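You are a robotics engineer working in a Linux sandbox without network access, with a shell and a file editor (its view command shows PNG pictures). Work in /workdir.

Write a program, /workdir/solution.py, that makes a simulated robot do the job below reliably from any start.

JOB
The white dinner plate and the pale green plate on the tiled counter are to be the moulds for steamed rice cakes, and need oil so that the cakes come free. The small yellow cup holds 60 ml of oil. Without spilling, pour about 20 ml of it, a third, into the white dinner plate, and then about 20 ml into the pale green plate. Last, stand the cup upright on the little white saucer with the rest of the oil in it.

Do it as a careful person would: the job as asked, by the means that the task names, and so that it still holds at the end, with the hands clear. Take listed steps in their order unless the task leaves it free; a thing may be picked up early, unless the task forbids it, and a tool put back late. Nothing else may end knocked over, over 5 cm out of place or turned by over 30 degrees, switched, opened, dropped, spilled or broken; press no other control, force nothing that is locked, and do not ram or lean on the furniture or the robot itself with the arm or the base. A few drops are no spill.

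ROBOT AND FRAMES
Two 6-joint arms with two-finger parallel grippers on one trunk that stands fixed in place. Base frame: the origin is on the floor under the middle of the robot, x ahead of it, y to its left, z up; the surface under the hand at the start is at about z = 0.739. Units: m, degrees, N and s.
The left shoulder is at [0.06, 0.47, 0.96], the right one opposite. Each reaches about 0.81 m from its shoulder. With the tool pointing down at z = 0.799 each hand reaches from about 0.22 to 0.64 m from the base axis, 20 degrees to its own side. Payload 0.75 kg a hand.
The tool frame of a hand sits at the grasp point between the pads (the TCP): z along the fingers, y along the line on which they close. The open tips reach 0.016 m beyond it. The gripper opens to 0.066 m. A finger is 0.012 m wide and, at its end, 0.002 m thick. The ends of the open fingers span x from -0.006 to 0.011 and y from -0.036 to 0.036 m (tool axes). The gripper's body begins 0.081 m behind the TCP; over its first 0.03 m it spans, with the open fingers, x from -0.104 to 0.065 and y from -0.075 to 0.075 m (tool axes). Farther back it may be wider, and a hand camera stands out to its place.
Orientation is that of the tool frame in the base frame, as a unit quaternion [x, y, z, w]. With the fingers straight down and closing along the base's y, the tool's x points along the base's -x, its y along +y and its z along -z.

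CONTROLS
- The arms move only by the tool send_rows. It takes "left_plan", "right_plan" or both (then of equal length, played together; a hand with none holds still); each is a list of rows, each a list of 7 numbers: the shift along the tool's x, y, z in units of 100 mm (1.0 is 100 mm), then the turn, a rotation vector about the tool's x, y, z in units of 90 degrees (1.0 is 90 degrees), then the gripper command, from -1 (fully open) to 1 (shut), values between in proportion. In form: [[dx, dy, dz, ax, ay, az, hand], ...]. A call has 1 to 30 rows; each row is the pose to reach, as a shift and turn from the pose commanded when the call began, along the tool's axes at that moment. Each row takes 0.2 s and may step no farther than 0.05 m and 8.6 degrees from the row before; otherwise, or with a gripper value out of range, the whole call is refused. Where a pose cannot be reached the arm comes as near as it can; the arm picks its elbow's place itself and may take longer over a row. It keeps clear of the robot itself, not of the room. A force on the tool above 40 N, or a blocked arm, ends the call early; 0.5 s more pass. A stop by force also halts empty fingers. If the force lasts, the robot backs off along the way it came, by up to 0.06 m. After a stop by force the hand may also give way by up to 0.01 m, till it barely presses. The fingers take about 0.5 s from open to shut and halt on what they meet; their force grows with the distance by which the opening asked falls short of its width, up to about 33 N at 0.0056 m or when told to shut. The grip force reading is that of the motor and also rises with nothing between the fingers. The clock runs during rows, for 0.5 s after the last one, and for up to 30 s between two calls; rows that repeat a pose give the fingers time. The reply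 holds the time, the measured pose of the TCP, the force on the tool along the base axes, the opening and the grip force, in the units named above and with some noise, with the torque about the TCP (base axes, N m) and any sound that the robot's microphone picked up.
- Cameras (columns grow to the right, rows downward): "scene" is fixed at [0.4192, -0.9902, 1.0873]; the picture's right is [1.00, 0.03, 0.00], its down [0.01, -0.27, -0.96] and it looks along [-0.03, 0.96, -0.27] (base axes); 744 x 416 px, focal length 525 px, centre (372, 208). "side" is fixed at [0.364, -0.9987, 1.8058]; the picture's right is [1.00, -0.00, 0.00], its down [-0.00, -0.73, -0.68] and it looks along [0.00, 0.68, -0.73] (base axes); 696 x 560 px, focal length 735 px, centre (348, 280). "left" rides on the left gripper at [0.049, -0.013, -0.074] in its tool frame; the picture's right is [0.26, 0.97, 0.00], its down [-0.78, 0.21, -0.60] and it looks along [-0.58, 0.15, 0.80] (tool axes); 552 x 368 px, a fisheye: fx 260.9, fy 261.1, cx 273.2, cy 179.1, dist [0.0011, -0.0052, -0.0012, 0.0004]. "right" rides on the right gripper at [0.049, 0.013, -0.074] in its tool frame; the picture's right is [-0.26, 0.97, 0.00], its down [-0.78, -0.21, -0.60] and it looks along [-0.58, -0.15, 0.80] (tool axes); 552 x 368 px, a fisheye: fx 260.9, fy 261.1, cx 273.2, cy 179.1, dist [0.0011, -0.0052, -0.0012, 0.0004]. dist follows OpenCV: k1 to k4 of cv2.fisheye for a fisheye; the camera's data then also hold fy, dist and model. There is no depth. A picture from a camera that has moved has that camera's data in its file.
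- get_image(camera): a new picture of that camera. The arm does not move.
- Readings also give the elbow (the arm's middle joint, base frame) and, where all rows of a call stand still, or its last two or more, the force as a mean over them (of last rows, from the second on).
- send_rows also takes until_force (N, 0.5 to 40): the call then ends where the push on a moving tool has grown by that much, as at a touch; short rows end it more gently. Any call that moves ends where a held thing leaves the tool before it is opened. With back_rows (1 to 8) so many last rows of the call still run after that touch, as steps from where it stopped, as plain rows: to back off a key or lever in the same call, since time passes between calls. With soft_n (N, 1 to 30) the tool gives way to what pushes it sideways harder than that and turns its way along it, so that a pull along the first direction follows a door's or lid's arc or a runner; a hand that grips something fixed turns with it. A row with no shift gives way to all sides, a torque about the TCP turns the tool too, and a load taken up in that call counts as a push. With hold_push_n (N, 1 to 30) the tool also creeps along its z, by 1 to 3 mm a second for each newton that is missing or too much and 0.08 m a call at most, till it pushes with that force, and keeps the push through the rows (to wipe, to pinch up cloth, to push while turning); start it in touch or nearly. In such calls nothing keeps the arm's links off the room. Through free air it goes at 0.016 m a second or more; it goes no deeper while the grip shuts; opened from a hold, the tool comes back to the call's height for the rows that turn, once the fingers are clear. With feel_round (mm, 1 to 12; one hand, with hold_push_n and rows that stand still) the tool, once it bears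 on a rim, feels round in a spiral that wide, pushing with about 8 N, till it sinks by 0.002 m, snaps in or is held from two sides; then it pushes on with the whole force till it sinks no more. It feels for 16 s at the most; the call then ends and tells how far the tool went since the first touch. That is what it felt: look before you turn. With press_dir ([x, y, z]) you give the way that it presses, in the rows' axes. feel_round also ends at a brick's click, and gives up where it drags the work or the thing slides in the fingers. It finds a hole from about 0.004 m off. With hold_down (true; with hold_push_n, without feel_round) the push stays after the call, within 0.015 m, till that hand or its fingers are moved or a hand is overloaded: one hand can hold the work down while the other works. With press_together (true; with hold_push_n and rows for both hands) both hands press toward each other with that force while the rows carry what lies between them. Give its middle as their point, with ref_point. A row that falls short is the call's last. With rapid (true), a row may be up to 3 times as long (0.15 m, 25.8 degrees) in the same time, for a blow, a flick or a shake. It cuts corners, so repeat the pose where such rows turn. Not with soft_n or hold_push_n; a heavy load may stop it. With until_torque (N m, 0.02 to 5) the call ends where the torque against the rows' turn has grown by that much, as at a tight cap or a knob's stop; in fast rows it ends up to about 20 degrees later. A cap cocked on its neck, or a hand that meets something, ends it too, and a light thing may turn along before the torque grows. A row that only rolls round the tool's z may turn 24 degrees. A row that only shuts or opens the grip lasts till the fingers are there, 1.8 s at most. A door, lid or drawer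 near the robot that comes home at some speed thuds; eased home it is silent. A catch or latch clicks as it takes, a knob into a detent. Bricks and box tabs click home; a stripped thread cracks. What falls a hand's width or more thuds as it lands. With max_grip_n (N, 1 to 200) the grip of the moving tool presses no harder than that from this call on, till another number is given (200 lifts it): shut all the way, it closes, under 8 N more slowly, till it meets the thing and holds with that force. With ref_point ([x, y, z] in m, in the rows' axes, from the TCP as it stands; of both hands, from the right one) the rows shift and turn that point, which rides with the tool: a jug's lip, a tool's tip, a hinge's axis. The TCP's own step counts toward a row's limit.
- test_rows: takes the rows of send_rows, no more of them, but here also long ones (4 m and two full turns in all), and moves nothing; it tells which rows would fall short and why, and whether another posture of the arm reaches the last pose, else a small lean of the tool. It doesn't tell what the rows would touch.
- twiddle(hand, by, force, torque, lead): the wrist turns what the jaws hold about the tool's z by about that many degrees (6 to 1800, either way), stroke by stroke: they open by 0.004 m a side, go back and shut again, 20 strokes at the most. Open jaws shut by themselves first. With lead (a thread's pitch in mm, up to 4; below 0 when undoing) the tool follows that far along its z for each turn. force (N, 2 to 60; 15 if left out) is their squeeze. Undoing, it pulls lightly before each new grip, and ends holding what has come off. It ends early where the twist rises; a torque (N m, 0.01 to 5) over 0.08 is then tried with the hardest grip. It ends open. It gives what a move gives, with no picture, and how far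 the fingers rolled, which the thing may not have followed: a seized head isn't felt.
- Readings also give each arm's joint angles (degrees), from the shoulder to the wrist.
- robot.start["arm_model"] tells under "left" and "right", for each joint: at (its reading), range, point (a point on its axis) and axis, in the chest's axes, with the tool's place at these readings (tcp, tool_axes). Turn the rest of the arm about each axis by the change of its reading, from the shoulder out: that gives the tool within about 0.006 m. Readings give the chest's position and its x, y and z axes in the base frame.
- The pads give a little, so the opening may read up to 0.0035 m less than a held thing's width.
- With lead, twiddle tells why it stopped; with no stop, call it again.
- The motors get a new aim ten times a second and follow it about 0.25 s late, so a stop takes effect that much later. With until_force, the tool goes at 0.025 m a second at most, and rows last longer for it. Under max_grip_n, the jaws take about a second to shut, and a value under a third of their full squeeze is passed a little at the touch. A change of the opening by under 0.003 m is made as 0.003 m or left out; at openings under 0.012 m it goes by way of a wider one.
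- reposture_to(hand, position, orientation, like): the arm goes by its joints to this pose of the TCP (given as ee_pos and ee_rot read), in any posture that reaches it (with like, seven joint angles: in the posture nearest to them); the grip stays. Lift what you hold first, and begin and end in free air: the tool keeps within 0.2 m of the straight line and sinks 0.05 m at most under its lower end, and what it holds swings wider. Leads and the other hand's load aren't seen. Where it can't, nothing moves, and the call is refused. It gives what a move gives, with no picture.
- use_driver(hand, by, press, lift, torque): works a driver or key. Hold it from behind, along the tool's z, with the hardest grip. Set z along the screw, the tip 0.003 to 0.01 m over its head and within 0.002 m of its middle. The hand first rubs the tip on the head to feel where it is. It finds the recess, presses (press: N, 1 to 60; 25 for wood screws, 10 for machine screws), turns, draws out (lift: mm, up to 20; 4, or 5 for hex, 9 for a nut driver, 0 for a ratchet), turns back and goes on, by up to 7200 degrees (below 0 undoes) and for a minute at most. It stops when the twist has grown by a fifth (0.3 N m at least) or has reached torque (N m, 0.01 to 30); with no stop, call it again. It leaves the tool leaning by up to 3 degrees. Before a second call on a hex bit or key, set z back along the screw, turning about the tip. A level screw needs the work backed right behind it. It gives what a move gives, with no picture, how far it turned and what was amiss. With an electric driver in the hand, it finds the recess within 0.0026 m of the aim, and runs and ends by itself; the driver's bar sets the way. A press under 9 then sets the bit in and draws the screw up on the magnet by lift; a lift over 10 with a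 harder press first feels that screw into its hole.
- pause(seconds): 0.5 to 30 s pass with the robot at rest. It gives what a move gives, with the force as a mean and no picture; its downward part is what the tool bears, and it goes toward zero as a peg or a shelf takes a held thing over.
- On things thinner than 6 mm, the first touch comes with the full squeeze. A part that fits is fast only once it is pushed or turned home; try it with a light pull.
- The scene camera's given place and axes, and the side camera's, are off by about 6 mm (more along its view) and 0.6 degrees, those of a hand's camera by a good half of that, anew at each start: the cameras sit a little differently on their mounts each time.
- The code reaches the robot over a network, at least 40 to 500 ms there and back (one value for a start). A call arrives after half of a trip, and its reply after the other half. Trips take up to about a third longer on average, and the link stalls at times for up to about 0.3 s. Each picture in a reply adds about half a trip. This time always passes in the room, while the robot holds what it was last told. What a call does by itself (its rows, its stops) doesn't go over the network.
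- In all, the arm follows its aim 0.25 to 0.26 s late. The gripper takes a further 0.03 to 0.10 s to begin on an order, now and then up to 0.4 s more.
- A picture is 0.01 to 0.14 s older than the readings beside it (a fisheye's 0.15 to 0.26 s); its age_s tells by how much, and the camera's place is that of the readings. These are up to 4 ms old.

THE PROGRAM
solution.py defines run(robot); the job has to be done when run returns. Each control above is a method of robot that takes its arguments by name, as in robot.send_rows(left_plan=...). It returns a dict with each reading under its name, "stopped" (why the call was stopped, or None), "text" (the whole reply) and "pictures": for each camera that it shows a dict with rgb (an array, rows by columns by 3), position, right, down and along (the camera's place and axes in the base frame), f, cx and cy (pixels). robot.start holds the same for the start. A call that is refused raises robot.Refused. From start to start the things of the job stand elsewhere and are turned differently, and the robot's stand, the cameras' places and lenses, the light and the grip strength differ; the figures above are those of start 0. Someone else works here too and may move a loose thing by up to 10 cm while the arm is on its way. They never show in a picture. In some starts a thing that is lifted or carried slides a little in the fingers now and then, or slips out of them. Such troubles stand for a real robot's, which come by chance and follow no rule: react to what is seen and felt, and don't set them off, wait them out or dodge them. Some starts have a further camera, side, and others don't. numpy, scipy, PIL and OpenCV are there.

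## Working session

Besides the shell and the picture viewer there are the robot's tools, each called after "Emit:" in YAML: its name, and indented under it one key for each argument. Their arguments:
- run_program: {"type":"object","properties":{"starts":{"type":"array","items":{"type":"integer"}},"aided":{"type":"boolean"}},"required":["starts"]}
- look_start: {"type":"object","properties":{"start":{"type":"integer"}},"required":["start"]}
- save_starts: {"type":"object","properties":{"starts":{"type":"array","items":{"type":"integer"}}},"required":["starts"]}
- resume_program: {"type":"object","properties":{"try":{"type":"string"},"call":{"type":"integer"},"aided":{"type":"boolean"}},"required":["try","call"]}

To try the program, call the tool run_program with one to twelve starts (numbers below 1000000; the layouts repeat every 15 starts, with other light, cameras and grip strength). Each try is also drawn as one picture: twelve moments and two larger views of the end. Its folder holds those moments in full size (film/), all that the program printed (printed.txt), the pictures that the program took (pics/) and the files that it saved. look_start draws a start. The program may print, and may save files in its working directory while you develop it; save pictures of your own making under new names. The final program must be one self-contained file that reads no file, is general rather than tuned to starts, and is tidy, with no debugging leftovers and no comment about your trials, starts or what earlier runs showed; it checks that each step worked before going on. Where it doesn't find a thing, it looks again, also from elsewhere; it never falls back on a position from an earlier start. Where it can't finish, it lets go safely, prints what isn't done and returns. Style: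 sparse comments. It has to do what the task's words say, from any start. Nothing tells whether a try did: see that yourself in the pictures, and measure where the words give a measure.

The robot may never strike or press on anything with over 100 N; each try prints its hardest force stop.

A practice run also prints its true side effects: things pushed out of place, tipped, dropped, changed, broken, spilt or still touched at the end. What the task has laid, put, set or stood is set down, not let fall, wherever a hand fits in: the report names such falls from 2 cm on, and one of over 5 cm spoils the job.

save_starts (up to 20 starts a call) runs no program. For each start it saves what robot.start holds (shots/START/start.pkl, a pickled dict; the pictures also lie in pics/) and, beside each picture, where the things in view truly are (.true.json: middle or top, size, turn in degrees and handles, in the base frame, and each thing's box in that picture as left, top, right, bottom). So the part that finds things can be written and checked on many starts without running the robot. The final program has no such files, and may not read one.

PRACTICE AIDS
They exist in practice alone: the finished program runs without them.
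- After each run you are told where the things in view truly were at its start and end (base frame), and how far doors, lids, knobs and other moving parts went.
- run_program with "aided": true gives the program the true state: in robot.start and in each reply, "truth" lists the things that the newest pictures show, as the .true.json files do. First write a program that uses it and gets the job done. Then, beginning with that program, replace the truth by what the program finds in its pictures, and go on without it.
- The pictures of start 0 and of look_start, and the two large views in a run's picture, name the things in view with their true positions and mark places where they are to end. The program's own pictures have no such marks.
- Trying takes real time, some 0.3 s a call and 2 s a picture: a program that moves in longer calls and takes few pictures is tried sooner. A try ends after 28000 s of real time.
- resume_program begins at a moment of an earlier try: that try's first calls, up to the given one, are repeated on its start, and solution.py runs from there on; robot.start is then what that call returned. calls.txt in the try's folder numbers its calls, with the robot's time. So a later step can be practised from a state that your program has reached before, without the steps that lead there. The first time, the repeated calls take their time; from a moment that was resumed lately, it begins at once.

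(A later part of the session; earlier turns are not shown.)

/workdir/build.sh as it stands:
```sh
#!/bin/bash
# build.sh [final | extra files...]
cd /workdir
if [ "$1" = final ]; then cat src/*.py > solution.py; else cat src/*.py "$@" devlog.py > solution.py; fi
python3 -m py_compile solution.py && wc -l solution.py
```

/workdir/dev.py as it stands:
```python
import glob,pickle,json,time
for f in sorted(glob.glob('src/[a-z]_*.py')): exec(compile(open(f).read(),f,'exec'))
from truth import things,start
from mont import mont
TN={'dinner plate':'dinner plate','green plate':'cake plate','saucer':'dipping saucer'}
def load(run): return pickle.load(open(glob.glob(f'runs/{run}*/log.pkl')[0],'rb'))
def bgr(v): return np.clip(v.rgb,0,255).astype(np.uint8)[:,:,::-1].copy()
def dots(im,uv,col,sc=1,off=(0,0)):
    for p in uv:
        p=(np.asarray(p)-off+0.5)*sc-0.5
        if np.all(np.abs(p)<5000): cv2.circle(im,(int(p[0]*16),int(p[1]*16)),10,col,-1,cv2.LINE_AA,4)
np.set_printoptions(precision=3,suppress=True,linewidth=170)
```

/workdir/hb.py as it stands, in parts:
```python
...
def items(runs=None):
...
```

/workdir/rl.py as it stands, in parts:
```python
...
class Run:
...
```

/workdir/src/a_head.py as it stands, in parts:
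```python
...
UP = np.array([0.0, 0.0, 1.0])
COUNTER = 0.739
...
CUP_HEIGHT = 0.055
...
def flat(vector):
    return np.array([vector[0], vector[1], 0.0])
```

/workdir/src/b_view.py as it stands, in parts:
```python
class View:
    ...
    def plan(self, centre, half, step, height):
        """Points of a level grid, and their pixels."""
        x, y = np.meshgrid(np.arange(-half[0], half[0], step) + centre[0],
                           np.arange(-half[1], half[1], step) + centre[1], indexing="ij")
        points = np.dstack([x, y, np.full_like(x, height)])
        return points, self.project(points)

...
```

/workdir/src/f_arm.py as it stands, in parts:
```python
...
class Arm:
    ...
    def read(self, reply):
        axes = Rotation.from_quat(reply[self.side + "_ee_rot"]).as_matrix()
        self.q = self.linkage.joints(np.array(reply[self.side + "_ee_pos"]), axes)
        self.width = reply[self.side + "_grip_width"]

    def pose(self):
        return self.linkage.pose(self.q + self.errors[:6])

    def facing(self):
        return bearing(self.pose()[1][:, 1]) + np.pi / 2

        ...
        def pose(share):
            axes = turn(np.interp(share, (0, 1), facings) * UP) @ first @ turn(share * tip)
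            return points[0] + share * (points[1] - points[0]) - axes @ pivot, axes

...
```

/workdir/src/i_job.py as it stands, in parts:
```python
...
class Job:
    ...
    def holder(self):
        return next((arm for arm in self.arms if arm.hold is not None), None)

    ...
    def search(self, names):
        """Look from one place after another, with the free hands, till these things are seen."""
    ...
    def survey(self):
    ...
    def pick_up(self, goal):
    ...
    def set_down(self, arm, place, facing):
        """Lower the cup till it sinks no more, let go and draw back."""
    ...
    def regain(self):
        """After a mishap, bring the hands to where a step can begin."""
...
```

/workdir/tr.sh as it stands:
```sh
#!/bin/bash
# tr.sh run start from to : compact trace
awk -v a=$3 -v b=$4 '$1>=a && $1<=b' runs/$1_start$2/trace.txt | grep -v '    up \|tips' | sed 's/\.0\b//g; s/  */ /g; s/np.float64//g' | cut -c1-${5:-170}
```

```bash
cd /workdir && grep -n "CLOSE ON\|SET DOWN\|TIP\|STOCK\|EXC\|!!\|PLAN\|SEARCH" runs/013_start23/trace.txt | cut -c1-260 | head -40
```

```text
33:  4    8.4 PLAN grasp dinner plate right lean 4 facing 114 handle 114
45:  8   17.8 CLOSE ON [420.0 -55.0 796.0]
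60: 16   27.0 STOCK oil 60.4 {'dinner plate': 0.0, 'green plate': 0.0}
66: 19   38.2 TIP right facing -20 tilt 41.7 oil 60.4 err 0.0
78: 26   53.3 STOCK oil 42.5 {'dinner plate': 17.8, 'green plate': 0.0}
83: 28   55.6 TIP right facing -20 tilt 43.8 oil 42.5 err 1.3
95: 35   69.9 STOCK oil 40.9 {'dinner plate': 19.5, 'green plate': 0.0}
102: 36   69.9 PLAN spot green plate [375.0 -30.0 794.0] 110 front 292.0
108: 39   81.8 SET DOWN [375.0 -30.0 794.0]
116: 48   98.7 PLAN grasp green plate left lean 8 facing 116 handle 116
130: 53  109.8 CLOSE ON [377.0 -23.0 795.0]
138: 61  124.1 !! send_rows {'stopped': 'stopped in row 7 (left hand): the held thing left the tool; the commanded pose is now the measured one', 'stopped in row 7 (left hand)': 'the held thing left the tool; the commanded pose is now the measured one'}
139: 61  124.1 EXC follow Upset('the cup slipped out of the fingers')
142: 63  128.3 PLAN grasp green plate left lean 8 facing 160 handle False
147: 65  131.0 SEARCH ['cup']
151: 67  134.9 PLAN grasp green plate left lean 8 facing 160 handle False
155: 69  138.9 SEARCH ['cup']
160: 71  143.1 PLAN grasp green plate left lean 12 facing 173 handle -167
164: 73  147.0 SEARCH ['cup']
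169: 75  150.9 PLAN grasp green plate left lean 12 facing 173 handle -167
173: 77  154.8 SEARCH ['cup']
177: 79  158.9 PLAN grasp green plate left lean 12 facing 173 handle -167
181: 81  162.9 SEARCH ['cup']
186: 83  167.0 PLAN grasp green plate left lean 12 facing 173 handle -167
190: 85  171.0 SEARCH ['cup']
194: 87  174.9 EXC take Unfinished('the cup is not to be seen standing upright')
```

View /workdir/runs/013_start23/film.png

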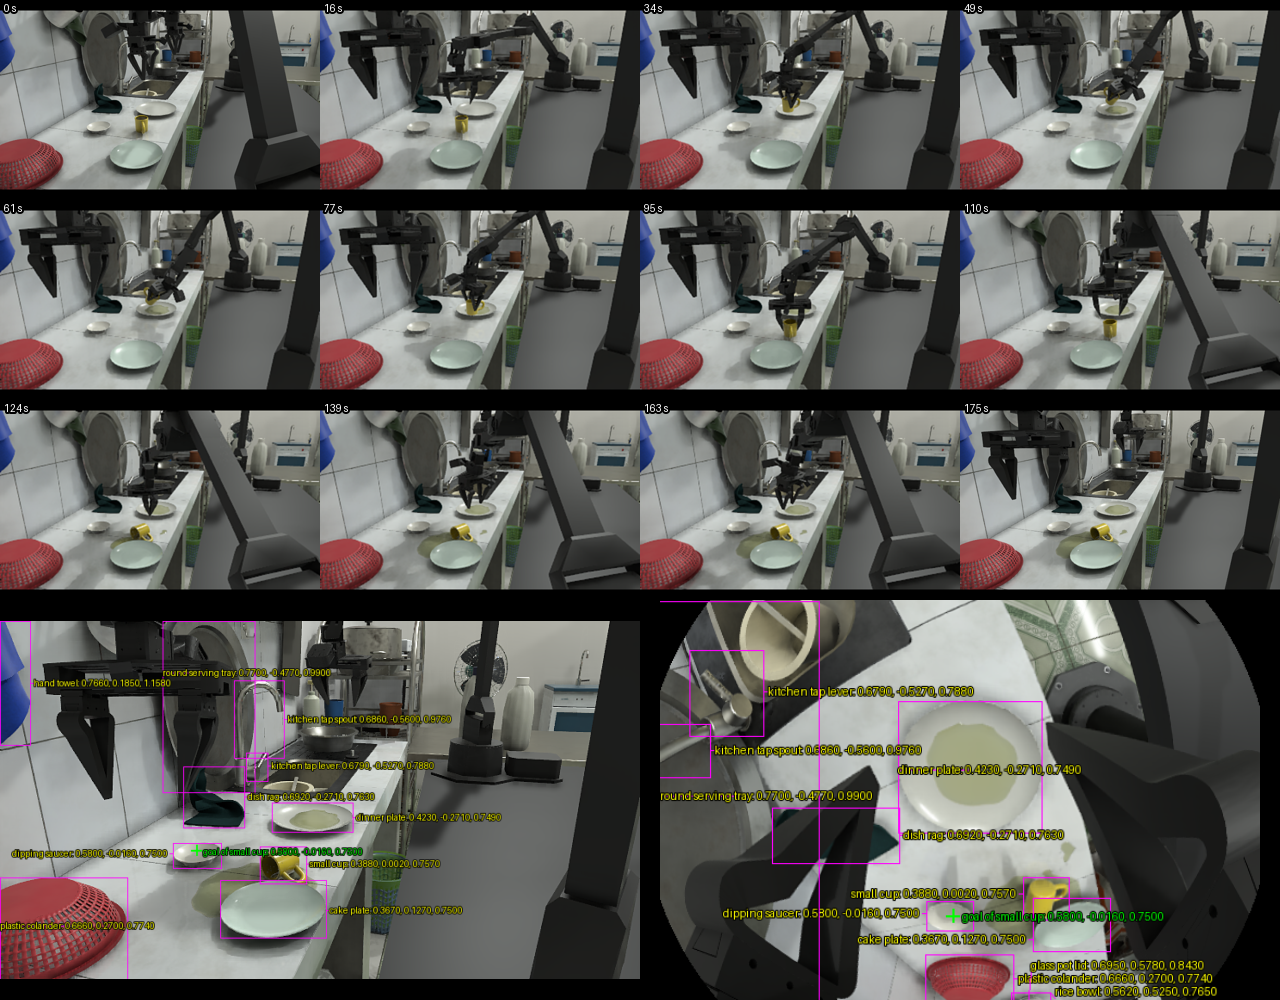

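```bash
cd /workdir && ./tr.sh 013 23 48 62 230; python3 - <<'EOF'
from rl import *
r=Run('013_start23')
for e in r.log:
    if e['kind']=='call' and 54<=e['call']<=61:
        q=e['reply']; t=[x for x in q.get('truth',[]) if x['name']=='small cup']
        print(e['call'],e['name'],q['t'],{k:v for k,v in e['kw'].items() if 'plan' not in k},len(e['kw'].get('left_plan',[])),q['left_ee_pos'],q['left_grip_width'],q['left_grasp_force'],q.get('sound'),t and t[0]['centre'])
EOF
```

```text
 48 98.7 move right n=7 to [375 -29 862] err [-0.8 -0.3 -6.3] [-0.5 0.2 -0.1] q [55 33 47 -2 78 127] lead [-0 2.2 -0.2 0.1 0.1 -0.2] w 0.0659
 48 98.7 PLAN grasp green plate left lean 8 facing 116 handle 116
 49 104.2 move right n=23 to [381 -364 1021] err [1.2 -1.8 -0.8] [0.2 -0.1 -0.4] q [23 79 88 -8 87 -54] lead [0.2 1.2 0.4 -0.6 0.3 0.1] w 0.0659
 50 107.6 move left n=13 to [363 -6 876] err [-2 2.2 1.7] [0.5 -0.3 -0.3] q [-59 38 51 1 68 9] lead [0.1 -1.1 -1.2 0 0.2 -0.1] w 0.0659
 51 107.6 pic 17 left pick_up ([0.368, -0.014, 0.767], 111, 0)
 51 107.6 cup seen [376 -23 800] [376 -23 797] raw err [1 9 5] err [2 9 2] map [2 8] sd 2.8 dq [1.2 -0.6 0.2 -1.4 0.7 -1.4]
 51 107.6 cup True handle 111
 52 109.8 move left n=4 to [375 -19 829] err [0.3 -2.4 0.9] [0 -0.2 -0.2] q [-58 30 45 0 66 9] lead [0.1 -0.4 0.3 -0.5 -0.9 0] w 0.0659
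 53 109.8 pic 18 left pick_up ([0.368, -0.014, 0.767], 111, 0)
 53 109.8 cup seen [376 -23 797] [377 -23 795] raw err [1 9 3] err [2 9 1] map [2 8] sd 1.6 dq [1.3 -0.8 0.1 -1.4 0.5 -1.3]
 53 109.8 cup True handle 111
 53 109.8 CLOSE ON [377 -23 795]
 54 112.4 move left n=7 to [378 -25 778] err [1.7 -3.1 3] [-0.6 -0.1 -0] q [-58 24 44 0 61 9] lead [0.1 -0.5 0.4 -0.2 -0.7 -0.2] w 0.0659
 55 113.8 move left n=3 to [378 -25 778] err [1.2 1.5 -4] [-0 -0.1 0] q [-58 24 45 0 60 9] lead [-0.1 -0.3 0 0.2 0.1 -0.3] w 0.0659
 56 115.3 move left n=3 to [378 -25 778] err [2.3 0.3 1.4] [0.3 -0.3 0] q [-58 24 44 1 61 9] lead [-0.2 -0.1 0.2 -0.2 -0.3 -0.2] w 0.0659
 57 116.6 move left n=2 to [378 -25 778] err [1.3 -1.1 0.3] [-0.2 -0.1 0.1] q [-58 24 44 0 61 9] lead [-0.2 0 0.7 -0.3 -0.6 -0.1] w 0.0659
 58 116.6 pic 19 left close_on ([0.368, -0.014, 0.767], 111, 0)
 58 116.6 in hand ('[2.2 -0.9 -17.5]', '[-8.1 -0.2]') guess [1.6 -0.6 -17.6] [-8.2 0]
 61 124.1 !! send_rows {'stopped': 'stopped in row 7 (left hand): the held thing left the tool; the commanded pose is now the measured one', 'stopped in row 7 (left hand)': 'the held thing left the tool; the commanded pose is now 
 61 124.1 EXC follow Upset('the cup slipped out of the fingers')
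 61 124.1 put cup [378 -28 824]
54 send_rows 112.4 {} 7 [0.3745, -0.0369, 0.7899] 0.0659 0.0 None [0.368, -0.014, 0.767]
55 send_rows 113.8 {} 3 [0.3741, -0.0324, 0.7828] 0.0659 0.1 None [0.368, -0.014, 0.767]
56 send_rows 115.3 {} 3 [0.3752, -0.0336, 0.7883] 0.0659 0.1 None [0.368, -0.014, 0.767]
57 send_rows 116.6 {} 2 [0.3741, -0.0349, 0.7872] 0.0659 0.1 None [0.368, -0.014, 0.767]Traceback (most recent call last):
  File "<stdin>", line 6, in <module>
KeyError: 't'
```

```bash
cd /workdir && python3 - <<'EOF'
from rl import *
r=Run('013_start23')
for e in r.log:
    if e['kind']=='call' and 59<=e['call']<=63 and e['name']!='get_image':
        q=e['reply']; t=[x for x in q.get('truth',[]) if x['name']=='small cup']
        print(e['call'],e['name'],q['t'],{k:v for k,v in e['kw'].items() if 'plan' not in k},len(e['kw'].get('left_plan',[])),q['left_ee_pos'],q['left_grip_width'],q['left_grasp_force'],[ (k,v) for k,v in q.items() if 'sound' in k or 'hear' in k],t and t[0]['centre'])
        if e['call']==61: print(np.round(e['kw']['left_plan'],3))
EOF
sed -n 58,64p runs/013_start23/calls.txt | cut -c1-200; ls runs/013_start23/film | tr '\n' ' '; python3 rl.py 013_start23 "[18,19,20]" 3 0.8
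```

```text
59 send_rows 120.2 {'max_grip_n': 3} 3 [0.3731, -0.0359, 0.786] 0.0499 3.7 [] [0.369, -0.014, 0.767]
60 send_rows 121.5 {'max_grip_n': 30} 3 [0.3721, -0.0362, 0.7872] 0.0495 31.2 [] [0.368, -0.014, 0.768]
61 send_rows 124.1 {} 7 [0.3732, -0.0366, 0.833] 0.0 25.5 [] [0.388, 0.002, 0.757]
[[-0.021  0.004 -0.114 -0.    -0.002 -0.     1.   ]
 [-0.128  0.022 -0.308 -0.004 -0.024 -0.     1.   ]
 [-0.152  0.029 -0.429 -0.005 -0.028 -0.001  1.   ]
 [-0.165  0.035 -0.546 -0.005 -0.028 -0.001  1.   ]
 [-0.174  0.039 -0.629 -0.005 -0.028 -0.002  1.   ]
 [-0.179  0.042 -0.679 -0.005 -0.028 -0.002  1.   ]
 [-0.181  0.043 -0.696 -0.005 -0.028 -0.002  1.   ]]
62 send_rows 126.1 {} 3 [0.3731, -0.0367, 0.8332] 0.0655 0.1 [] [0.388, 0.002, 0.757]
63 send_rows 128.3 {} 7 [0.3672, -0.023, 0.915] 0.0655 0.0 [] [0.388, 0.002, 0.757]
58 116.8 s get_image
59 120.2 s send_rows
60 121.5 s send_rows
61 124.1 s send_rows
62 126.1 s send_rows
63 128.3 s send_rows
64 131.0 s send_rows
00_0s.png 01_16s.png 02_34s.png 03_49s.png 04_61s.png 05_77s.png 06_95s.png 07_110s.png 08_124s.png 09_139s.png 10_163s.png 11_175s.png 
```

View /workdir/v/m.png

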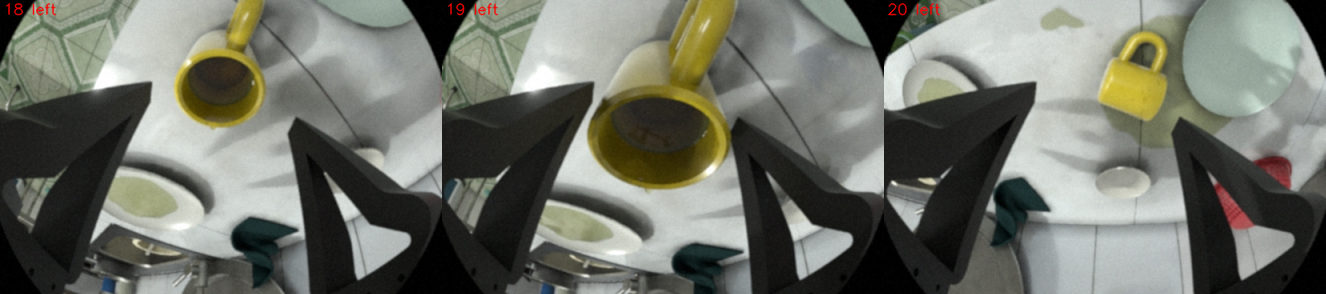

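```bash
cd /workdir && cat > t41.py <<'EOF'
import sys,re,glob
for d in sorted(glob.glob(sys.argv[1])):
    L=open(d+'/trace.txt').read().split('\n'); out=[]
    for i,l in enumerate(L):
        if 'PLAN grasp' in l: plan=re.search(r'(left|right) lean (-?\d+) facing (-?\d+) handle (\S+)',l).groups()
        if 'CLOSE ON' in l:
            pre=post=None; n=0; mode=None; w=None
            for m in L[i+1:i+40]:
                if ' pic ' in m: mode=m.split()[5]
                if 'EXC' in m: post='EXC '+m[20:70]; break
                if ' move ' in m: w=m.split()[-1]
                if 'in hand' in m:
                    h=re.sub(r"[\[\]'(),]|\.0\b",'',m.split('in hand')[1].split('guess')[0]).strip()
                    if mode=='close_on': pre=h; n+=1
                    else: post=h; break
            off=(int(plan[3])-int(plan[2])+180)%360-180 if plan[3]!='False' else None
            print(d[5:],l.split()[0],plan[0][0],'lean',plan[1],'off',off,'n',n,'| pre',pre,'| post',post,'| w',w)
EOF
python3 t41.py 'runs/013*'
```

```text
013_start15 8 r lean 4 off 0 n 1 | pre 3 -1.9 -17.1 -3.3 -0 | post 10.6 -0.1 4.8 7.9 -1.4 | w 0.0502
013_start15 30 r lean 4 off 0 n 1 | pre 2.9 0.2 -16.7 -3.3 -0.2 | post 5.3 -0 -19.1 -3.4 0.2 | w 0.0486
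013_start15 76 l lean 4 off 0 n 1 | pre 3.8 -1.7 -15.5 -4 -0.6 | post 2.8 -0.7 -19.2 -3.6 -0.8 | w 0.0486
013_start15 119 r lean 28 off -180 n 1 | pre -9.6 -0.9 -14.6 -27 -0.4 | post -8.8 -0.2 -13.9 -27.1 -0.4 | w 0.0486
013_start17 8 l lean 0 off 0 n 1 | pre 4.1 0.1 -19.5 0.1 0.1 | post 3.4 0.2 -20.6 0.4 0.3 | w 0.0482
013_start17 33 r lean 8 off 0 n 1 | pre 2.1 0.4 -19.9 -8.4 -0.4 | post 2.2 -0.5 -19.6 -8.3 -0.2 | w 0.0482
013_start17 70 l lean 4 off 0 n 1 | pre 1.9 -0.3 -18.8 -4.4 0.3 | post 2.9 0.3 -19.9 -4.1 0.5 | w 0.0484
013_start17 115 l lean 40 off -180 n 2 | pre -14.1 1.2 -12.3 -36.4 0.8 | post -13.5 0.5 -15.1 -35 0.6 | w 0.0482
013_start18 8 r lean -6 off -20 n 1 | pre 7.1 1.1 -18 6 0.2 | post 9.1 0.3 -20 6.3 0.4 | w 0.0488
013_start18 54 l lean 0 off 0 n 2 | pre 2.8 -0.6 -16.7 0.5 0.6 | post 11.3 0.2 4.8 10.3 7.4 | w 0.05
013_start18 83 l lean 4 off 0 n 1 | pre 2.1 2.1 -18.1 -3.4 0.8 | post 3.9 0 -21.3 -3.3 0.6 | w 0.0484
013_start18 126 r lean 28 off -180 n 1 | pre -6.8 -0.8 -16.6 -26.8 0.2 | post -7.9 0.1 -16.1 -26.9 0.3 | w 0.0484
013_start19 8 l lean 0 off 0 n 1 | pre 5.7 0 -16.3 0.6 -0.2 | post 7.2 0.1 -18.3 5.2 -0.6 | w 0.0484
013_start19 33 r lean 4 off 0 n 1 | pre 2.9 -0.6 -16.4 -4.7 0 | post 1.3 -0.1 -18.4 -4.2 0.1 | w 0.0484
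013_start19 68 l lean 0 off 0 n 1 | pre 4.6 -0.9 -18.5 -0 -0.3 | post 5.4 -0.3 -19.5 -0.1 -0.6 | w 0.0482
013_start19 111 l lean 24 off -180 n 1 | pre -7.4 -0.3 -14.5 -23.3 -0.2 | post -6.6 -0.7 -14.3 -23.2 -1.1 | w 0.0488
013_start20 8 r lean -12 off 40 n 1 | pre 10.2 0.6 -17.5 11.9 -0.6 | post 8.4 -0.2 -17.1 12.7 1.5 | w 0.0496
013_start20 42 r lean 0 off 10 n 1 | pre 4.6 -1 -17.7 -0.2 -0.4 | post 5.9 0.2 -21 -0.4 0 | w 0.0493
013_start20 76 l lean 4 off 0 n 1 | pre 4.1 -0.3 -19.4 -4.1 -0 | post 3.7 -0.1 -19.6 -3.5 -0.1 | w 0.0483
013_start20 128 l lean 4 off 0 n 1 | pre 2.8 -0.4 -15.9 -4 0.2 | post 4 0.2 -17.4 -3.9 0.4 | w 0.0483
013_start20 159 l lean 16 off 0 n 1 | pre -1.6 -2.4 -16.5 -16.2 0.6 | post -1.5 0.1 -17.3 -15.9 0.2 | w 0.0486
013_start22 8 r lean 0 off -30 n 1 | pre 3.9 1 -17.2 0.1 -0.1 | post 5.2 0.3 -21.5 -0.2 -0.4 | w 0.0481
013_start22 44 l lean 0 off 0 n 1 | pre 5.2 -0.4 -19.6 0 -0.3 | post 6.3 -0.4 -22.5 -0 -0.9 | w 0.048
013_start22 87 r lean 32 off -180 n 1 | pre -9.1 -1.1 -12.8 -30.7 -0.1 | post -8.5 0.4 -13.2 -30.3 0.3 | w 0.0486
013_start23 8 r lean 4 off 0 n 1 | pre 0.3 1.1 -17.6 -4.3 0.1 | post 1.7 0.1 -20.2 -4.1 0 | w 0.0488
013_start23 53 l lean 8 off 0 n 1 | pre 2.2 -0.9 -17.5 -8.1 -0.2 | post EXC w Upset('the cup slipped out of the fingers') | w 0.0659
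013_start24 10 r lean -12 off 0 n 1 | pre 7.9 1 -17.2 12.2 -0.7 | post 6.3 -0.2 -18.1 11.4 1.6 | w 0.0484
013_start24 45 l lean 0 off 0 n 1 | pre 2.7 -0.4 -18.1 0.1 -0.8 | post 3.7 -1 -22 -0.8 -1.1 | w 0.0487
013_start24 87 l lean 20 off -180 n 1 | pre -5.1 1.4 -17.6 -19.8 0.6 | post -4.3 -0.2 -14.8 -19.8 0 | w 0.049
```

```bash
cd /workdir && cat > exp_cycles.py <<'EOF'

def run(robot):
    job = Job(robot)
    job.survey()
    for n in range(10):
        try:
            job.pick_up("dinner plate")
            arm = job.holder()
            position, axes = arm.pose()
            job.set_down(arm, flat(position + axes @ arm.hold[0]) + (COUNTER + CUP_HEIGHT) * UP, arm.facing())
        except Upset:
            job.regain()
        except Unfinished:
            break
EOF
./build.sh exp_cycles.py; for s in 15 20; do grep "TIP\|STOCK\|PLAN\|level\|EXC" runs/013_start$s/trace.txt | sed 's/np.float64//g; s/  */ /g' | cut -c1-110; echo; done
```

```text
1420 solution.py
 4 8.6 PLAN grasp dinner plate right lean 4 facing 99 handle 99
 15 31.3 PLAN spot dinner plate [390.0 -180.0 794.0] 100 front 304.0
 26 55.1 PLAN grasp dinner plate right lean 4 facing 103 handle 103
 37 70.7 level ('5.9', '58.6 ml', 93)
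 38 70.7 level ('5.9', '58.6 ml', 94)
 38 70.7 STOCK oil 58.6 {'dinner plate': 0.0, 'green plate': 0.0}
 41 83.4 TIP right facing -30 tilt 43.3 oil 58.6 err 0.0
 47 100.7 level ('16.9', '43.3 ml', 83)
 48 100.7 level ('16.9', '43.3 ml', 80)
 48 100.7 STOCK oil 43.3 {'dinner plate': 15.3, 'green plate': 0.0}
 50 104.2 TIP right facing -30 tilt 47.8 oil 43.3 err 3.8
 56 120.9 level ('23.2', '34.7 ml', 64)
 57 120.9 level ('23.1', '34.9 ml', 62)
 57 120.9 STOCK oil 34.8 {'dinner plate': 23.8, 'green plate': 0.0}
 58 120.9 PLAN spot green plate [390.0 0.0 794.0] 100 front 304.0
 71 157.1 PLAN grasp green plate left lean 4 facing 99 handle 99
 83 180.1 level ('21.8', '36.6 ml', 89)
 84 180.1 level ('21.8', '36.6 ml', 86)
 84 180.1 STOCK oil 36.6 {'dinner plate': 23.8, 'green plate': 0.0}
 86 187.1 TIP left facing 70 tilt 62.2 oil 36.6 err 0.0
 92 205.5 level ('34.5', '19.7 ml', 62)
 93 205.5 level ('34.7', '19.5 ml', 67)
 93 205.5 STOCK oil 19.6 {'dinner plate': 23.8, 'green plate': 17.0}
 95 209.1 TIP left facing 70 tilt 64.5 oil 19.6 err 1.6
101 226.7 level ('36.1', '17.6 ml', 63)
102 226.7 level ('36.4', '17.3 ml', 62)
102 226.7 STOCK oil 17.5 {'dinner plate': 23.8, 'green plate': 19.1}
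103 226.7 PLAN spot saucer [390.0 45.0 794.0] 70 front 300.0
114 252.7 PLAN grasp saucer right lean 28 facing -110 handle 70

 4 8.6 PLAN grasp dinner plate right lean -12 facing 89 handle 129
 15 28.2 level ('4.1', '61.1 ml', 80)
 16 28.2 level ('4.2', '61.1 ml', 80)
 16 28.2 STOCK oil 61.1 {'dinner plate': 0.0, 'green plate': 0.0}
 19 40.1 TIP right facing 0 tilt 41.1 oil 61.1 err 0.0
 25 55.7 level ('15.9', '44.6 ml', 82)
 26 55.7 level ('15.9', '44.6 ml', 82)
 26 55.7 STOCK oil 44.6 {'dinner plate': 16.5, 'green plate': 0.0}
 27 55.7 PLAN spot dinner plate [375.0 0.0 794.0] -20 front 296.0
 38 78.5 PLAN grasp dinner plate right lean 0 facing 13 handle 23
 50 96.1 TIP right facing -10 tilt 44.9 oil 44.6 err 3.1
 56 110.5 level ('19.4', '39.9 ml', 76)
 57 110.5 level ('19.4', '39.9 ml', 72)
 57 110.5 STOCK oil 39.9 {'dinner plate': 21.2, 'green plate': 0.0}
 58 110.5 PLAN spot green plate [375.0 0.0 794.0] 100 front 296.0
 71 141.6 PLAN grasp green plate left lean 4 facing 120 handle 120
 84 162.9 level ('18.4', '41.2 ml', 83)
 85 162.9 level ('18.4', '41.2 ml', 85)
 85 162.9 STOCK oil 41.2 {'dinner plate': 21.2, 'green plate': 0.0}
 87 169.1 TIP left facing 90 tilt 58.5 oil 41.2 err 0.0
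 93 185.6 level ('32.1', '22.9 ml', 70)
 94 185.6 level ('32.1', '22.9 ml', 69)
 94 185.6 STOCK oil 22.9 {'dinner plate': 21.2, 'green plate': 18.3}
 96 188.7 TIP left facing 80 tilt 59.9 oil 22.9 err 0.7
102 204.1 level ('31.2', '24.1 ml', 77)
103 204.1 level ('31.4', '23.8 ml', 72)
103 204.1 STOCK oil 24.0 {'dinner plate': 21.2, 'green plate': 17.2}
105 207.2 TIP left facing 70 tilt 62.1 oil 24.0 err 3.0
111 222.9 level ('31.3', '23.9 ml', 66)
112 222.9 level ('31.2', '24.1 ml', 66)
112 222.9 STOCK oil 24.0 {'dinner plate': 21.2, 'green plate': 17.2}
113 222.9 PLAN spot green plate [390.0 75.0 794.0] 70 front 296.0
124 246.4 PLAN grasp green plate left lean 4 facing 70 handle 70
136 263.5 TIP left facing 70 tilt 64.3 oil 24.0 err 5.2
142 279.4 level ('36.1', '17.7 ml', 52)
143 279.4 level ('36.6', '17.0 ml', 52)
143 279.4 STOCK oil 17.3 {'dinner plate': 21.2, 'green plate': 23.9}
144 279.4 PLAN spot saucer [390.0 30.0 794.0] 70 front 300.0
155 302.9 PLAN grasp saucer left lean 16 facing 69 handle 69
```

Emit:
run_program:
  starts: [17,19,22,24,15,18]
  aided: true

```text
start 17: the program ran to its end; ended at 306 s after 210 calls; force stops 0; side effects: none; picture: runs/014_start17/film.png
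truly, at the start (base frame, m): small cup middle [0.353, 0.077, 0.767], turned 161.0 degrees; dinner plate middle [0.409, -0.139, 0.749], turned -173.0 degrees; cake plate middle [0.393, 0.28, 0.75], turned -117.0 degrees; dipping saucer middle [0.613, 0.052, 0.75], turned 10.0 degrees; bag of garlic middle [0.689, 0.422, 1.16], turned -90.0 degrees; plastic colander middle [0.666, 0.32, 0.774], turned -90.0 degrees; hand towel middle [0.766, 0.235, 1.158], its own corners [[0.751, 0.3, 1.059], [0.764, 0.168, 1.107], [0.775, 0.178, 1.069], [0.785, 0.296, 1.107]], 17% lying open; dish rag middle [0.692, -0.221, 0.763], its own corners [[0.717, -0.133, 0.742], [0.711, -0.269, 0.742], [0.732, -0.281, 0.844], [0.581, -0.15, 0.743]], 43% lying open; steel dipper middle [0.752, -0.038, 1.262], turned 0.0 degrees
truly, at the end (base frame, m): small cup middle [0.371, 0.072, 0.767], turned 162.0 degrees; dinner plate middle [0.409, -0.139, 0.749], turned -173.0 degrees; cake plate middle [0.393, 0.28, 0.75], turned -117.0 degrees; dipping saucer middle [0.613, 0.052, 0.75], turned 10.0 degrees; kitchen tap spout middle [0.686, -0.51, 0.976], turned to 0.0 degrees (shut -45.0, open 25.0); plastic colander middle [0.666, 0.32, 0.774], turned -90.0 degrees; kitchen tap lever middle [0.679, -0.477, 0.788], turned to 0.0 degrees (shut 0.0, open 50.0); round serving tray middle [0.77, -0.427, 0.99], turned -90.0 degrees; dish rag middle [0.692, -0.221, 0.763], its own corners [[0.717, -0.133, 0.742], [0.711, -0.269, 0.742], [0.732, -0.281, 0.844], [0.581, -0.15, 0.743]], 43% lying open
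truly, parts that move: kitchen tap spout turns from -45 (shut) to 25 (open) degrees: 0 at the start, 0 to 0 on the way, 0 at the end; kitchen tap lever turns from 0 (shut) to 50 (open) degrees: 0 at the start, 0 to 0 on the way, 0 at the end
poured {'dinner plate': 0.0, 'green plate': 0.0} left None t 305.7 real 1265 []

start 19: the program ran to its end; ended at 367 s after 196 calls; force stops 0; side effects: spilled 6 ml or g; something was spilt; picture: runs/014_start19/film.png
truly, at the start (base frame, m): small cup middle [0.368, 0.082, 0.767], turned 162.0 degrees; dinner plate middle [0.408, -0.206, 0.749], turned -171.0 degrees; cake plate middle [0.418, 0.266, 0.75], turned 27.0 degrees; dipping saucer middle [0.515, 0.011, 0.75], turned 16.0 degrees; steel dipper middle [0.752, -0.088, 1.262], turned 0.0 degrees
truly, at the end (base frame, m): small cup middle [0.398, 0.05, 0.767], turned 177.0 degrees; dinner plate middle [0.408, -0.206, 0.749], turned -171.0 degrees; cake plate middle [0.418, 0.266, 0.75], turned 27.0 degrees; dipping saucer middle [0.515, 0.011, 0.75], turned 16.0 degrees; plastic colander middle [0.666, 0.27, 0.774], turned -90.0 degrees; kitchen tap spout middle [0.686, -0.56, 0.976], turned to 0.0 degrees (shut -45.0, open 25.0); kitchen tap lever middle [0.679, -0.527, 0.788], turned to 0.0 degrees (shut 0.0, open 50.0); round serving tray middle [0.77, -0.477, 0.99], turned -90.0 degrees; dish rag middle [0.692, -0.272, 0.763], its own corners [[0.717, -0.183, 0.742], [0.711, -0.319, 0.742], [0.731, -0.332, 0.844], [0.581, -0.2, 0.743]], 43% lying open
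truly, parts that move: kitchen tap spout turns from -45 (shut) to 25 (open) degrees: 0 at the start, 0 to 0 on the way, 0 at the end; kitchen tap lever turns from 0 (shut) to 50 (open) degrees: 0 at the start, 0 to 0 on the way, 0 at the end
poured {'dinner plate': 0.0, 'green plate': 0.0} left None t 367.1 real 1505 ["!! send_rows {'stopped': 'stopped in row 7 (left hand): the held thing left the", "EXC follow Upset('the cup slipped out of the fingers')", "!! send_rows {'stopped': 'stopped in row 7 (left hand): the held thing left the", "EXC follow Upset('the cup slipped out of the fingers')"]

start 22: the program ran to its end; ended at 282 s after 205 calls; force stops 0; side effects: none; picture: runs/014_start22/film.png
truly, at the start (base frame, m): small cup middle [0.418, -0.025, 0.767], turned 64.0 degrees; dinner plate middle [0.436, -0.226, 0.749], turned 153.0 degrees; cake plate middle [0.435, 0.277, 0.75], turned -160.0 degrees; dipping saucer middle [0.538, 0.0, 0.75], turned -36.0 degrees; bag of garlic middle [0.689, 0.372, 1.16], turned -90.0 degrees
truly, at the end (base frame, m): small cup middle [0.431, -0.003, 0.767], turned 65.0 degrees; dinner plate middle [0.436, -0.226, 0.749], turned 153.0 degrees; cake plate middle [0.435, 0.277, 0.75], turned -160.0 degrees; dipping saucer middle [0.538, 0.0, 0.75], turned -36.0 degrees; bag of garlic middle [0.689, 0.372, 1.16], turned -90.0 degrees; rice bowl middle [0.562, 0.525, 0.765], turned -60.0 degrees; dish rag middle [0.692, -0.272, 0.763], its own corners [[0.717, -0.183, 0.742], [0.711, -0.319, 0.742], [0.731, -0.332, 0.844], [0.581, -0.2, 0.743]], 43% lying open; plastic colander middle [0.666, 0.27, 0.774], turned -90.0 degrees; glass pot lid middle [0.695, 0.578, 0.843], turned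 -90.0 degrees
truly, parts that move: kitchen tap spout turns from -45 (shut) to 25 (open) degrees: 0 at the start, 0 to 0 on the way, 0 at the end; kitchen tap lever turns from 0 (shut) to 50 (open) degrees: 0 at the start, 0 to 0 on the way, 0 at the end
poured {'dinner plate': 0.0, 'green plate': 0.0} left None t 282.4 real 1179 []

start 24: the program ran to its end; ended at 414 s after 235 calls; force stops 0; side effects: none; picture: runs/014_start24/film.png
truly, at the start (base frame, m): small cup middle [0.399, 0.074, 0.767], turned 34.0 degrees; dinner plate middle [0.44, -0.159, 0.749], turned 37.0 degrees; cake plate middle [0.368, 0.36, 0.75], turned -82.0 degrees; dipping saucer middle [0.588, 0.137, 0.75], turned 83.0 degrees; bag of garlic middle [0.689, 0.422, 1.16], turned -90.0 degrees; plastic colander middle [0.666, 0.32, 0.774], turned -90.0 degrees; hand towel middle [0.766, 0.235, 1.158], its own corners [[0.751, 0.3, 1.059], [0.764, 0.168, 1.107], [0.775, 0.178, 1.069], [0.785, 0.296, 1.107]], 17% lying open; rice bowl middle [0.562, 0.575, 0.765], turned -60.0 degrees
truly, at the end (base frame, m): small cup middle [0.412, 0.077, 0.767], turned 35.0 degrees; dinner plate middle [0.44, -0.159, 0.749], turned 37.0 degrees; cake plate middle [0.368, 0.36, 0.75], turned -82.0 degrees; dipping saucer middle [0.588, 0.137, 0.75], turned 83.0 degrees; kitchen tap spout middle [0.686, -0.51, 0.976], turned to 0.0 degrees (shut -45.0, open 25.0); plastic colander middle [0.666, 0.32, 0.774], turned -90.0 degrees; kitchen tap lever middle [0.679, -0.477, 0.788], turned to 0.0 degrees (shut 0.0, open 50.0); round serving tray middle [0.77, -0.427, 0.99], turned -90.0 degrees; dish rag middle [0.692, -0.221, 0.763], its own corners [[0.717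, -0.133, 0.742], [0.711, -0.269, 0.742], [0.732, -0.281, 0.844], [0.581, -0.15, 0.743]], 43% lying open
truly, parts that move: kitchen tap spout turns from -45 (shut) to 25 (open) degrees: 0 at the start, 0 to 0 on the way, 0 at the end; kitchen tap lever turns from 0 (shut) to 50 (open) degrees: 0 at the start, 0 to 0 on the way, 0 at the end
poured {'dinner plate': 0.0, 'green plate': 0.0} left None t 414.4 real 1576 []

start 15: the program ran to its end; ended at 373 s after 199 calls; force stops 0; side effects: spilled 4 ml or g; something was spilt; picture: runs/014_start15/film.png
truly, at the start (base frame, m): small cup middle [0.337, -0.14, 0.767], turned 101.0 degrees; dinner plate middle [0.422, -0.357, 0.749], turned 127.0 degrees; cake plate middle [0.422, 0.204, 0.75], turned -81.0 degrees; dipping saucer middle [0.608, -0.127, 0.75], turned -36.0 degrees; plastic colander middle [0.666, 0.17, 0.774], turned -90.0 degrees; steel dipper middle [0.752, -0.188, 1.262], turned 0.0 degrees; bag of garlic middle [0.689, 0.272, 1.16], turned -90.0 degrees; hand towel middle [0.762, -0.281, 1.187], its own corners [[0.739, -0.235, 1.139], [0.756, -0.346, 1.051], [0.766, -0.278, 1.367], [0.781, -0.236, 1.13]], 19% lying open
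truly, at the end (base frame, m): small cup middle [0.355, -0.12, 0.767], turned 96.0 degrees; dinner plate middle [0.422, -0.357, 0.749], turned 127.0 degrees; cake plate middle [0.422, 0.204, 0.75], turned -81.0 degrees; dipping saucer middle [0.608, -0.127, 0.75], turned -36.0 degrees; rice bowl middle [0.562, 0.425, 0.765], turned -60.0 degrees; bag of garlic middle [0.689, 0.272, 1.16], turned -90.0 degrees; infrared hob dial middle [0.41, 0.649, 0.769], turned to 0.0 degrees (shut 0.0, open 180.0); seasoning tub middle [0.62, 0.395, 1.331], turned -90.0 degrees; glass pot lid middle [0.695, 0.478, 0.843], turned -90.0 degrees; dish rag middle [0.692, -0.372, 0.763], its own corners [[0.717, -0.283, 0.742], [0.711, -0.419, 0.742], [0.731, -0.432, 0.844], [0.581, -0.3, 0.743]], 43% lying open; small steel pot middle [0.695, 0.478, 0.78], turned -55.0 degrees; plastic colander middle [0.666, 0.17, 0.774], turned -90.0 degrees
truly, parts that move: kitchen tap spout turns from -45 (shut) to 25 (open) degrees: 0 at the start, 0 to 0 on the way, 0 at the end; infrared hob dial turns from 0 (shut) to 180 (open) degrees: 0 at the start, 0 to 0 on the way, 0 at the end
poured {'dinner plate': 0.0, 'green plate': 0.0} left None t 373.2 real 1436 ["!! send_rows {'stopped': 'stopped in row 2 (right hand): the held thing left th", "EXC follow Upset('the cup slipped out of the fingers')"]

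start 18: the program ran to its end; ended at 299 s after 216 calls; force stops 0; side effects: none; picture: runs/014_start18/film.png
truly, at the start (base frame, m): small cup middle [0.398, 0.016, 0.767], turned -11.0 degrees; dinner plate middle [0.448, -0.342, 0.749], turned 66.0 degrees; cake plate middle [0.451, 0.213, 0.75], turned 9.0 degrees; dipping saucer middle [0.621, -0.14, 0.75], turned -78.0 degrees; dish rag middle [0.692, -0.372, 0.763], its own corners [[0.717, -0.283, 0.742], [0.711, -0.419, 0.742], [0.731, -0.432, 0.844], [0.581, -0.3, 0.743]], 43% lying open; steel dipper middle [0.752, -0.188, 1.262], turned 0.0 degrees; hand towel middle [0.762, -0.281, 1.187], its own corners [[0.739, -0.235, 1.139], [0.756, -0.346, 1.051], [0.766, -0.278, 1.367], [0.781, -0.236, 1.13]], 19% lying open; plastic colander middle [0.666, 0.17, 0.774], turned -90.0 degrees; bag of garlic middle [0.689, 0.272, 1.16], turned -90.0 degrees; round serving tray middle [0.77, -0.577, 0.99], turned -90.0 degrees; kitchen tap spout middle [0.686, -0.66, 0.976], turned to 0.0 degrees (shut -45.0, open 25.0)
truly, at the end (base frame, m): small cup middle [0.445, 0.008, 0.767], turned -10.0 degrees; dinner plate middle [0.448, -0.342, 0.749], turned 66.0 degrees; cake plate middle [0.451, 0.213, 0.75], turned 9.0 degrees; dipping saucer middle [0.621, -0.14, 0.75], turned -78.0 degrees; plastic colander middle [0.666, 0.17, 0.774], turned -90.0 degrees; rice bowl middle [0.562, 0.425, 0.765], turned -60.0 degrees; bag of garlic middle [0.689, 0.272, 1.16], turned -90.0 degrees; infrared hob dial middle [0.41, 0.649, 0.769], turned to 0.0 degrees (shut 0.0, open 180.0); seasoning tub middle [0.62, 0.395, 1.331], turned -90.0 degrees; glass pot lid middle [0.695, 0.478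, 0.843], turned -90.0 degrees; small steel pot middle [0.695, 0.478, 0.78], turned -55.0 degrees
truly, parts that move: kitchen tap spout turns from -45 (shut) to 25 (open) degrees: 0 at the start, 0 to 0 on the way, 0 at the end; infrared hob dial turns from 0 (shut) to 180 (open) degrees: 0 at the start, 0 to 0 on the way, 0 at the end
poured {'dinner plate': 0.0, 'green plate': 0.0} left None t 299.2 real 1516 []
```

```bash
cd /workdir && python3 t41.py 'runs/014*' | sed 's/014_start//; s/Upset.*|//' | cut -c1-120
```

```text
15 8 r lean 4 off 0 n 1 | pre 2.7 -2.4 -17 -3.2 0.1 | post 3.7 -0.2 -20 -3.3 -0.1 | w 0.0486
15 28 r lean 4 off 0 n 1 | pre 3.2 -0.3 -16.2 -3.5 -0.1 | post 4.5 0 -18.9 -3.2 0.3 | w 0.0491
15 48 r lean 4 off 0 n 1 | pre 3.3 -0.6 -19.3 -3.4 -0.2 | post 3.9 -0.2 -20.4 -3.3 0.1 | w 0.0483
15 68 r lean 4 off 0 n 1 | pre 4.1 -1.4 -16.9 -3.5 0.1 | post 5.9 -0 -18.3 -3.4 0 | w 0.0486
15 88 r lean 4 off 0 n 1 | pre 2.9 -0 -18.2 -3.5 0.1 | post 3.9 -0.1 -19.8 -3.5 0.2 | w 0.0486
15 108 r lean 4 off 0 n 1 | pre 3.3 -0.4 -17.9 -3.3 0.1 | post 5.6 -0.3 13.3 9.9 -2.5 | w 0.0502
15 128 r lean 4 off 0 n 1 | pre 3.2 -0.9 -16.9 -3.6 0 | post 3.7 -0 -19.1 -3.3 0.2 | w 0.0486
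15 148 r lean 4 off 0 n 1 | pre 3.3 -1.1 -16.6 -3.8 0.3 | post 12.5 -0.4 5.5 8.9 -3.5 | w 0.0502
15 167 r lean 4 off 0 n 1 | pre 2.9 -1.3 -17.6 -3.3 0 | post 3.4 -0 -19.5 -3.5 0.2 | w 0.0486
15 182 r lean 4 off -10 n 1 | pre 3 -1.1 -18.2 -3.6 -0 | post 3.9 -0.1 -19.7 -3.5 0 | w 0.0494
17 8 l lean 0 off 0 n 1 | pre 5.6 1.9 -17 -0.2 -0.3 | post 5.9 -0 -17.7 0.1 -0.1 | w 0.0484
17 29 l lean 0 off 0 n 1 | pre 3.3 -0.5 -18.7 0.2 0.4 | post 3.3 0.1 -20.6 0.2 0.1 | w 0.0482
17 49 l lean 0 off 0 n 1 | pre 4.3 1.1 -18 -0.2 -0 | post 4.3 -0 -19.4 -0 -0.2 | w 0.0484
17 69 l lean 0 off 0 n 1 | pre 5.3 -1.4 -18.5 0 0.1 | post 5 0 -20.5 0.1 -0.1 | w 0.0484
17 89 l lean 0 off 0 n 1 | pre 3.3 -1.3 -20.7 0.3 0.1 | post 4.1 -0 -19.9 0.4 -0.1 | w 0.0484
17 112 l lean 0 off 0 n 1 | pre 5.7 -0.7 -18.7 -0.2 -0.1 | post 4.8 -0 -20.2 0.2 -0.1 | w 0.0484
17 133 l lean 0 off 0 n 1 | pre 5.7 -1.2 -16.8 -0.4 -0 | post 4.8 -0 -19.7 0.1 -0.2 | w 0.0484
17 153 l lean 0 off 0 n 1 | pre 4.2 -0.5 -17.4 0.2 0.1 | post 3.8 -0 -18.9 0.4 -0.1 | w 0.0484
17 173 l lean 0 off 0 n 1 | pre 4.3 -0.5 -18.4 -0.1 0.1 | post 4.6 0 -18.3 -0 -0 | w 0.0484
17 194 l lean 0 off 0 n 1 | pre 4.9 -0.5 -17.3 0.2 -0 | post 5.1 -0 -18.9 0.4 -0.2 | w 0.0484
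18 8 r lean -6 off -20 n 1 | pre 8.8 -0.3 -19.3 6 0.5 | post 9.4 0.4 -19.1 6.3 0.6 | w 0.0488
18 32 r lean -6 off -20 n 1 | pre 9.2 -1.4 -19.9 6.6 0.2 | post 7.7 0 -21.1 7.2 -0.2 | w 0.0492
18 51 r lean -6 off -20 n 1 | pre 8.2 -1.1 -17.5 6.9 -0.3 | post 7.1 -0.1 -19.2 7.6 -0.5 | w 0.0488
18 71 r lean -12 off -20 n 1 | pre 9.9 -0.2 -19.6 11.7 0.7 | post 8.5 0.4 -20 14.7 1.2 | w 0.0484
18 91 r lean -12 off -20 n 1 | pre 11.5 2 -19.4 11.3 0.1 | post 13.2 0.3 -18.7 11.8 0.4 | w 0.0484
18 113 r lean -12 off -30 n 1 | pre 11.6 -1.9 -19.1 12.2 1.2 | post 9.3 0.4 -19.9 13.2 1.3 | w 0.0492
18 133 r lean -12 off -30 n 1 | pre 9.4 1.4 -16.4 11.3 -0.1 | post 9.5 0.4 -16.1 11.9 1.5 | w 0.0492
18 156 r lean -12 off -30 n 1 | pre 9.8 0.7 -18.5 11.3 0.5 | post 7.3 0.1 -18.1 13.3 1.1 | w 0.0488
18 177 r lean -12 off -30 n 1 | pre 11.4 2.6 -18.7 10.4 -0.1 | post 2.5 0.4 -0.5 13.2 1.2 | w 0.05
18 200 r lean -12 off -30 n 1 | pre 10.7 0.1 -18.3 11.8 1 | post 9.9 0.6 -18.5 12.5 1.4 | w 0.0488
19 8 l lean 0 off 0 n 1 | pre 4.3 1.4 -16.3 0.4 -0.6 | post 4.1 -0.3 -17.1 0.6 -0.7 | w 0.0484
19 28 l lean 0 off 0 n 1 | pre 5.7 1.3 -16.6 0.5 -0.5 | post 5.1 -0.2 -18.1 0.8 -0.5 | w 0.0484
19 48 l lean 0 off 0 n 1 | pre 4.2 -0.3 -20.1 0.4 -0.2 | post EXC w  w 0.066
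19 66 l lean 0 off 0 n 1 | pre 4.4 0.6 -17.9 0.3 -0.5 | post 2.7 -0.1 -21.2 0.9 -0.2 | w 0.0482
19 86 l lean 0 off 0 n 1 | pre 5.9 0.4 -18.2 0.3 -0.3 | post 6.2 -0.2 -18.1 0.3 -0.2 | w 0.0484
19 107 l lean 0 off 0 n 1 | pre 4.9 0 -18.7 0.8 0.2 | post 4.9 0.1 -20.3 0.7 0.2 | w 0.0484
19 127 l lean 0 off 0 n 1 | pre 4.1 -0.9 -18.9 0.7 0.1 | post 3.9 0 -19.7 0.8 -0 | w 0.0482
19 147 l lean 0 off 0 n 1 | pre 4.8 0.5 -17.1 0.3 -0.5 | post EXC w  w 0.0658
19 160 l lean 0 off 0 n 1 | pre 4.7 -0.5 -19 0.5 -0.1 | post 4.5 0 -20.3 0.6 -0.2 | w 0.0482
19 180 l lean 0 off 0 n 1 | pre 5.8 -0.3 -17.7 0.1 -0.2 | post 5.4 -0.2 -19.1 0.2 -0.3 | w 0.0488
22 8 r lean 0 off -30 n 1 | pre 4.1 0.5 -18.9 -0.2 -0 | post 5.8 0.3 -22.1 -0.1 0.1 | w 0.048
22 28 r lean 0 off -30 n 1 | pre 4.8 -0.3 -16.7 0.2 -0.1 | post 6.2 0.3 -20.6 -0 -0.4 | w 0.0486
22 48 r lean 0 off -30 n 1 | pre 5.9 0 -18.2 0.2 -0 | post 6.7 0.4 -21.6 -0.2 -0.3 | w 0.0484
22 68 r lean 0 off -30 n 1 | pre 5.9 -0.3 -18.4 -0 -0.2 | post 7.3 0.3 -22.4 -0.4 -0.5 | w 0.0484
22 88 r lean 0 off -30 n 1 | pre 5.4 0.7 -18.1 0.3 -0.2 | post 6.1 0.3 -19.8 0.1 -0.3 | w 0.0486
22 108 r lean 0 off -30 n 1 | pre 5.8 -0.3 -18.7 0 -0.3 | post 6.4 0.2 -21.3 -0.1 -0.2 | w 0.0486
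22 128 r lean 0 off -30 n 1 | pre 5.7 0.2 -20.6 -0.1 -0.5 | post 6.9 0.2 -24 -0.2 -0.5 | w 0.0482
22 149 r lean 0 off -30 n 1 | pre 6.9 -1.1 -19.5 -0.1 -0.1 | post 8 0.5 -24 -0.5 -0.2 | w 0.0481
22 169 r lean 0 off -30 n 1 | pre 5.6 -1.1 -18.2 0 -0.2 | post 6.6 0.4 -22.9 -0.4 -0.4 | w 0.0482
22 189 r lean -6 off -30 n 1 | pre 7.2 -0.6 -16.8 6.5 -0.3 | post 6.8 0.5 -18.2 6.8 0.2 | w 0.0488
24 10 r lean -12 off 0 n 1 | pre 8.1 -0.2 -17.3 11.5 -0.2 | post 7.7 -0.4 -16.9 12.2 0.5 | w 0.0487
24 32 r lean -12 off 0 n 1 | pre 7.8 1.2 -17.1 11.7 -0.3 | post 6.8 -0.3 -17.2 12.7 2 | w 0.0487
24 53 r lean -12 off 0 n 1 | pre 7.9 0.6 -16 12.1 -0.6 | post 7.7 -0.1 -17.1 11.8 1.7 | w 0.0487
24 75 l lean 0 off 0 n 2 | pre 4.5 -1.8 -18.4 0.1 -0.6 | post 5.7 -0.6 -17.6 2.2 -0.9 | w 0.0487
24 100 l lean 0 off 0 n 1 | pre 2.2 -1.1 -18.5 -0 -0.3 | post 2.5 -0.5 -20.5 -0.2 -0.4 | w 0.049
24 127 l lean 0 off 0 n 1 | pre 2.3 -0.1 -18.4 0.1 -0.3 | post 3.2 -0.5 -19.5 0 -0.6 | w 0.0484
24 147 l lean 0 off 0 n 1 | pre 3.5 -0.4 -18.4 -0.1 -0.6 | post 3.4 -0.5 -19.4 -0 -0.9 | w 0.0484
24 171 l lean 0 off 0 n 1 | pre 2.7 -1 -19.1 0.2 -0.1 | post 3.1 -0.5 -19.6 -0 -0.6 | w 0.0484
24 195 l lean 0 off 0 n 1 | pre 3 0.6 -17.8 0 -0.3 | post 3.3 -0.5 -19.5 0.1 -0.6 | w 0.0484
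24 219 l lean 0 off 0 n 1 | pre 3.2 0.5 -19.2 0.2 -0.3 | post 3.6 -0.5 -20 0.3 -0.5 | w 0.0484
```

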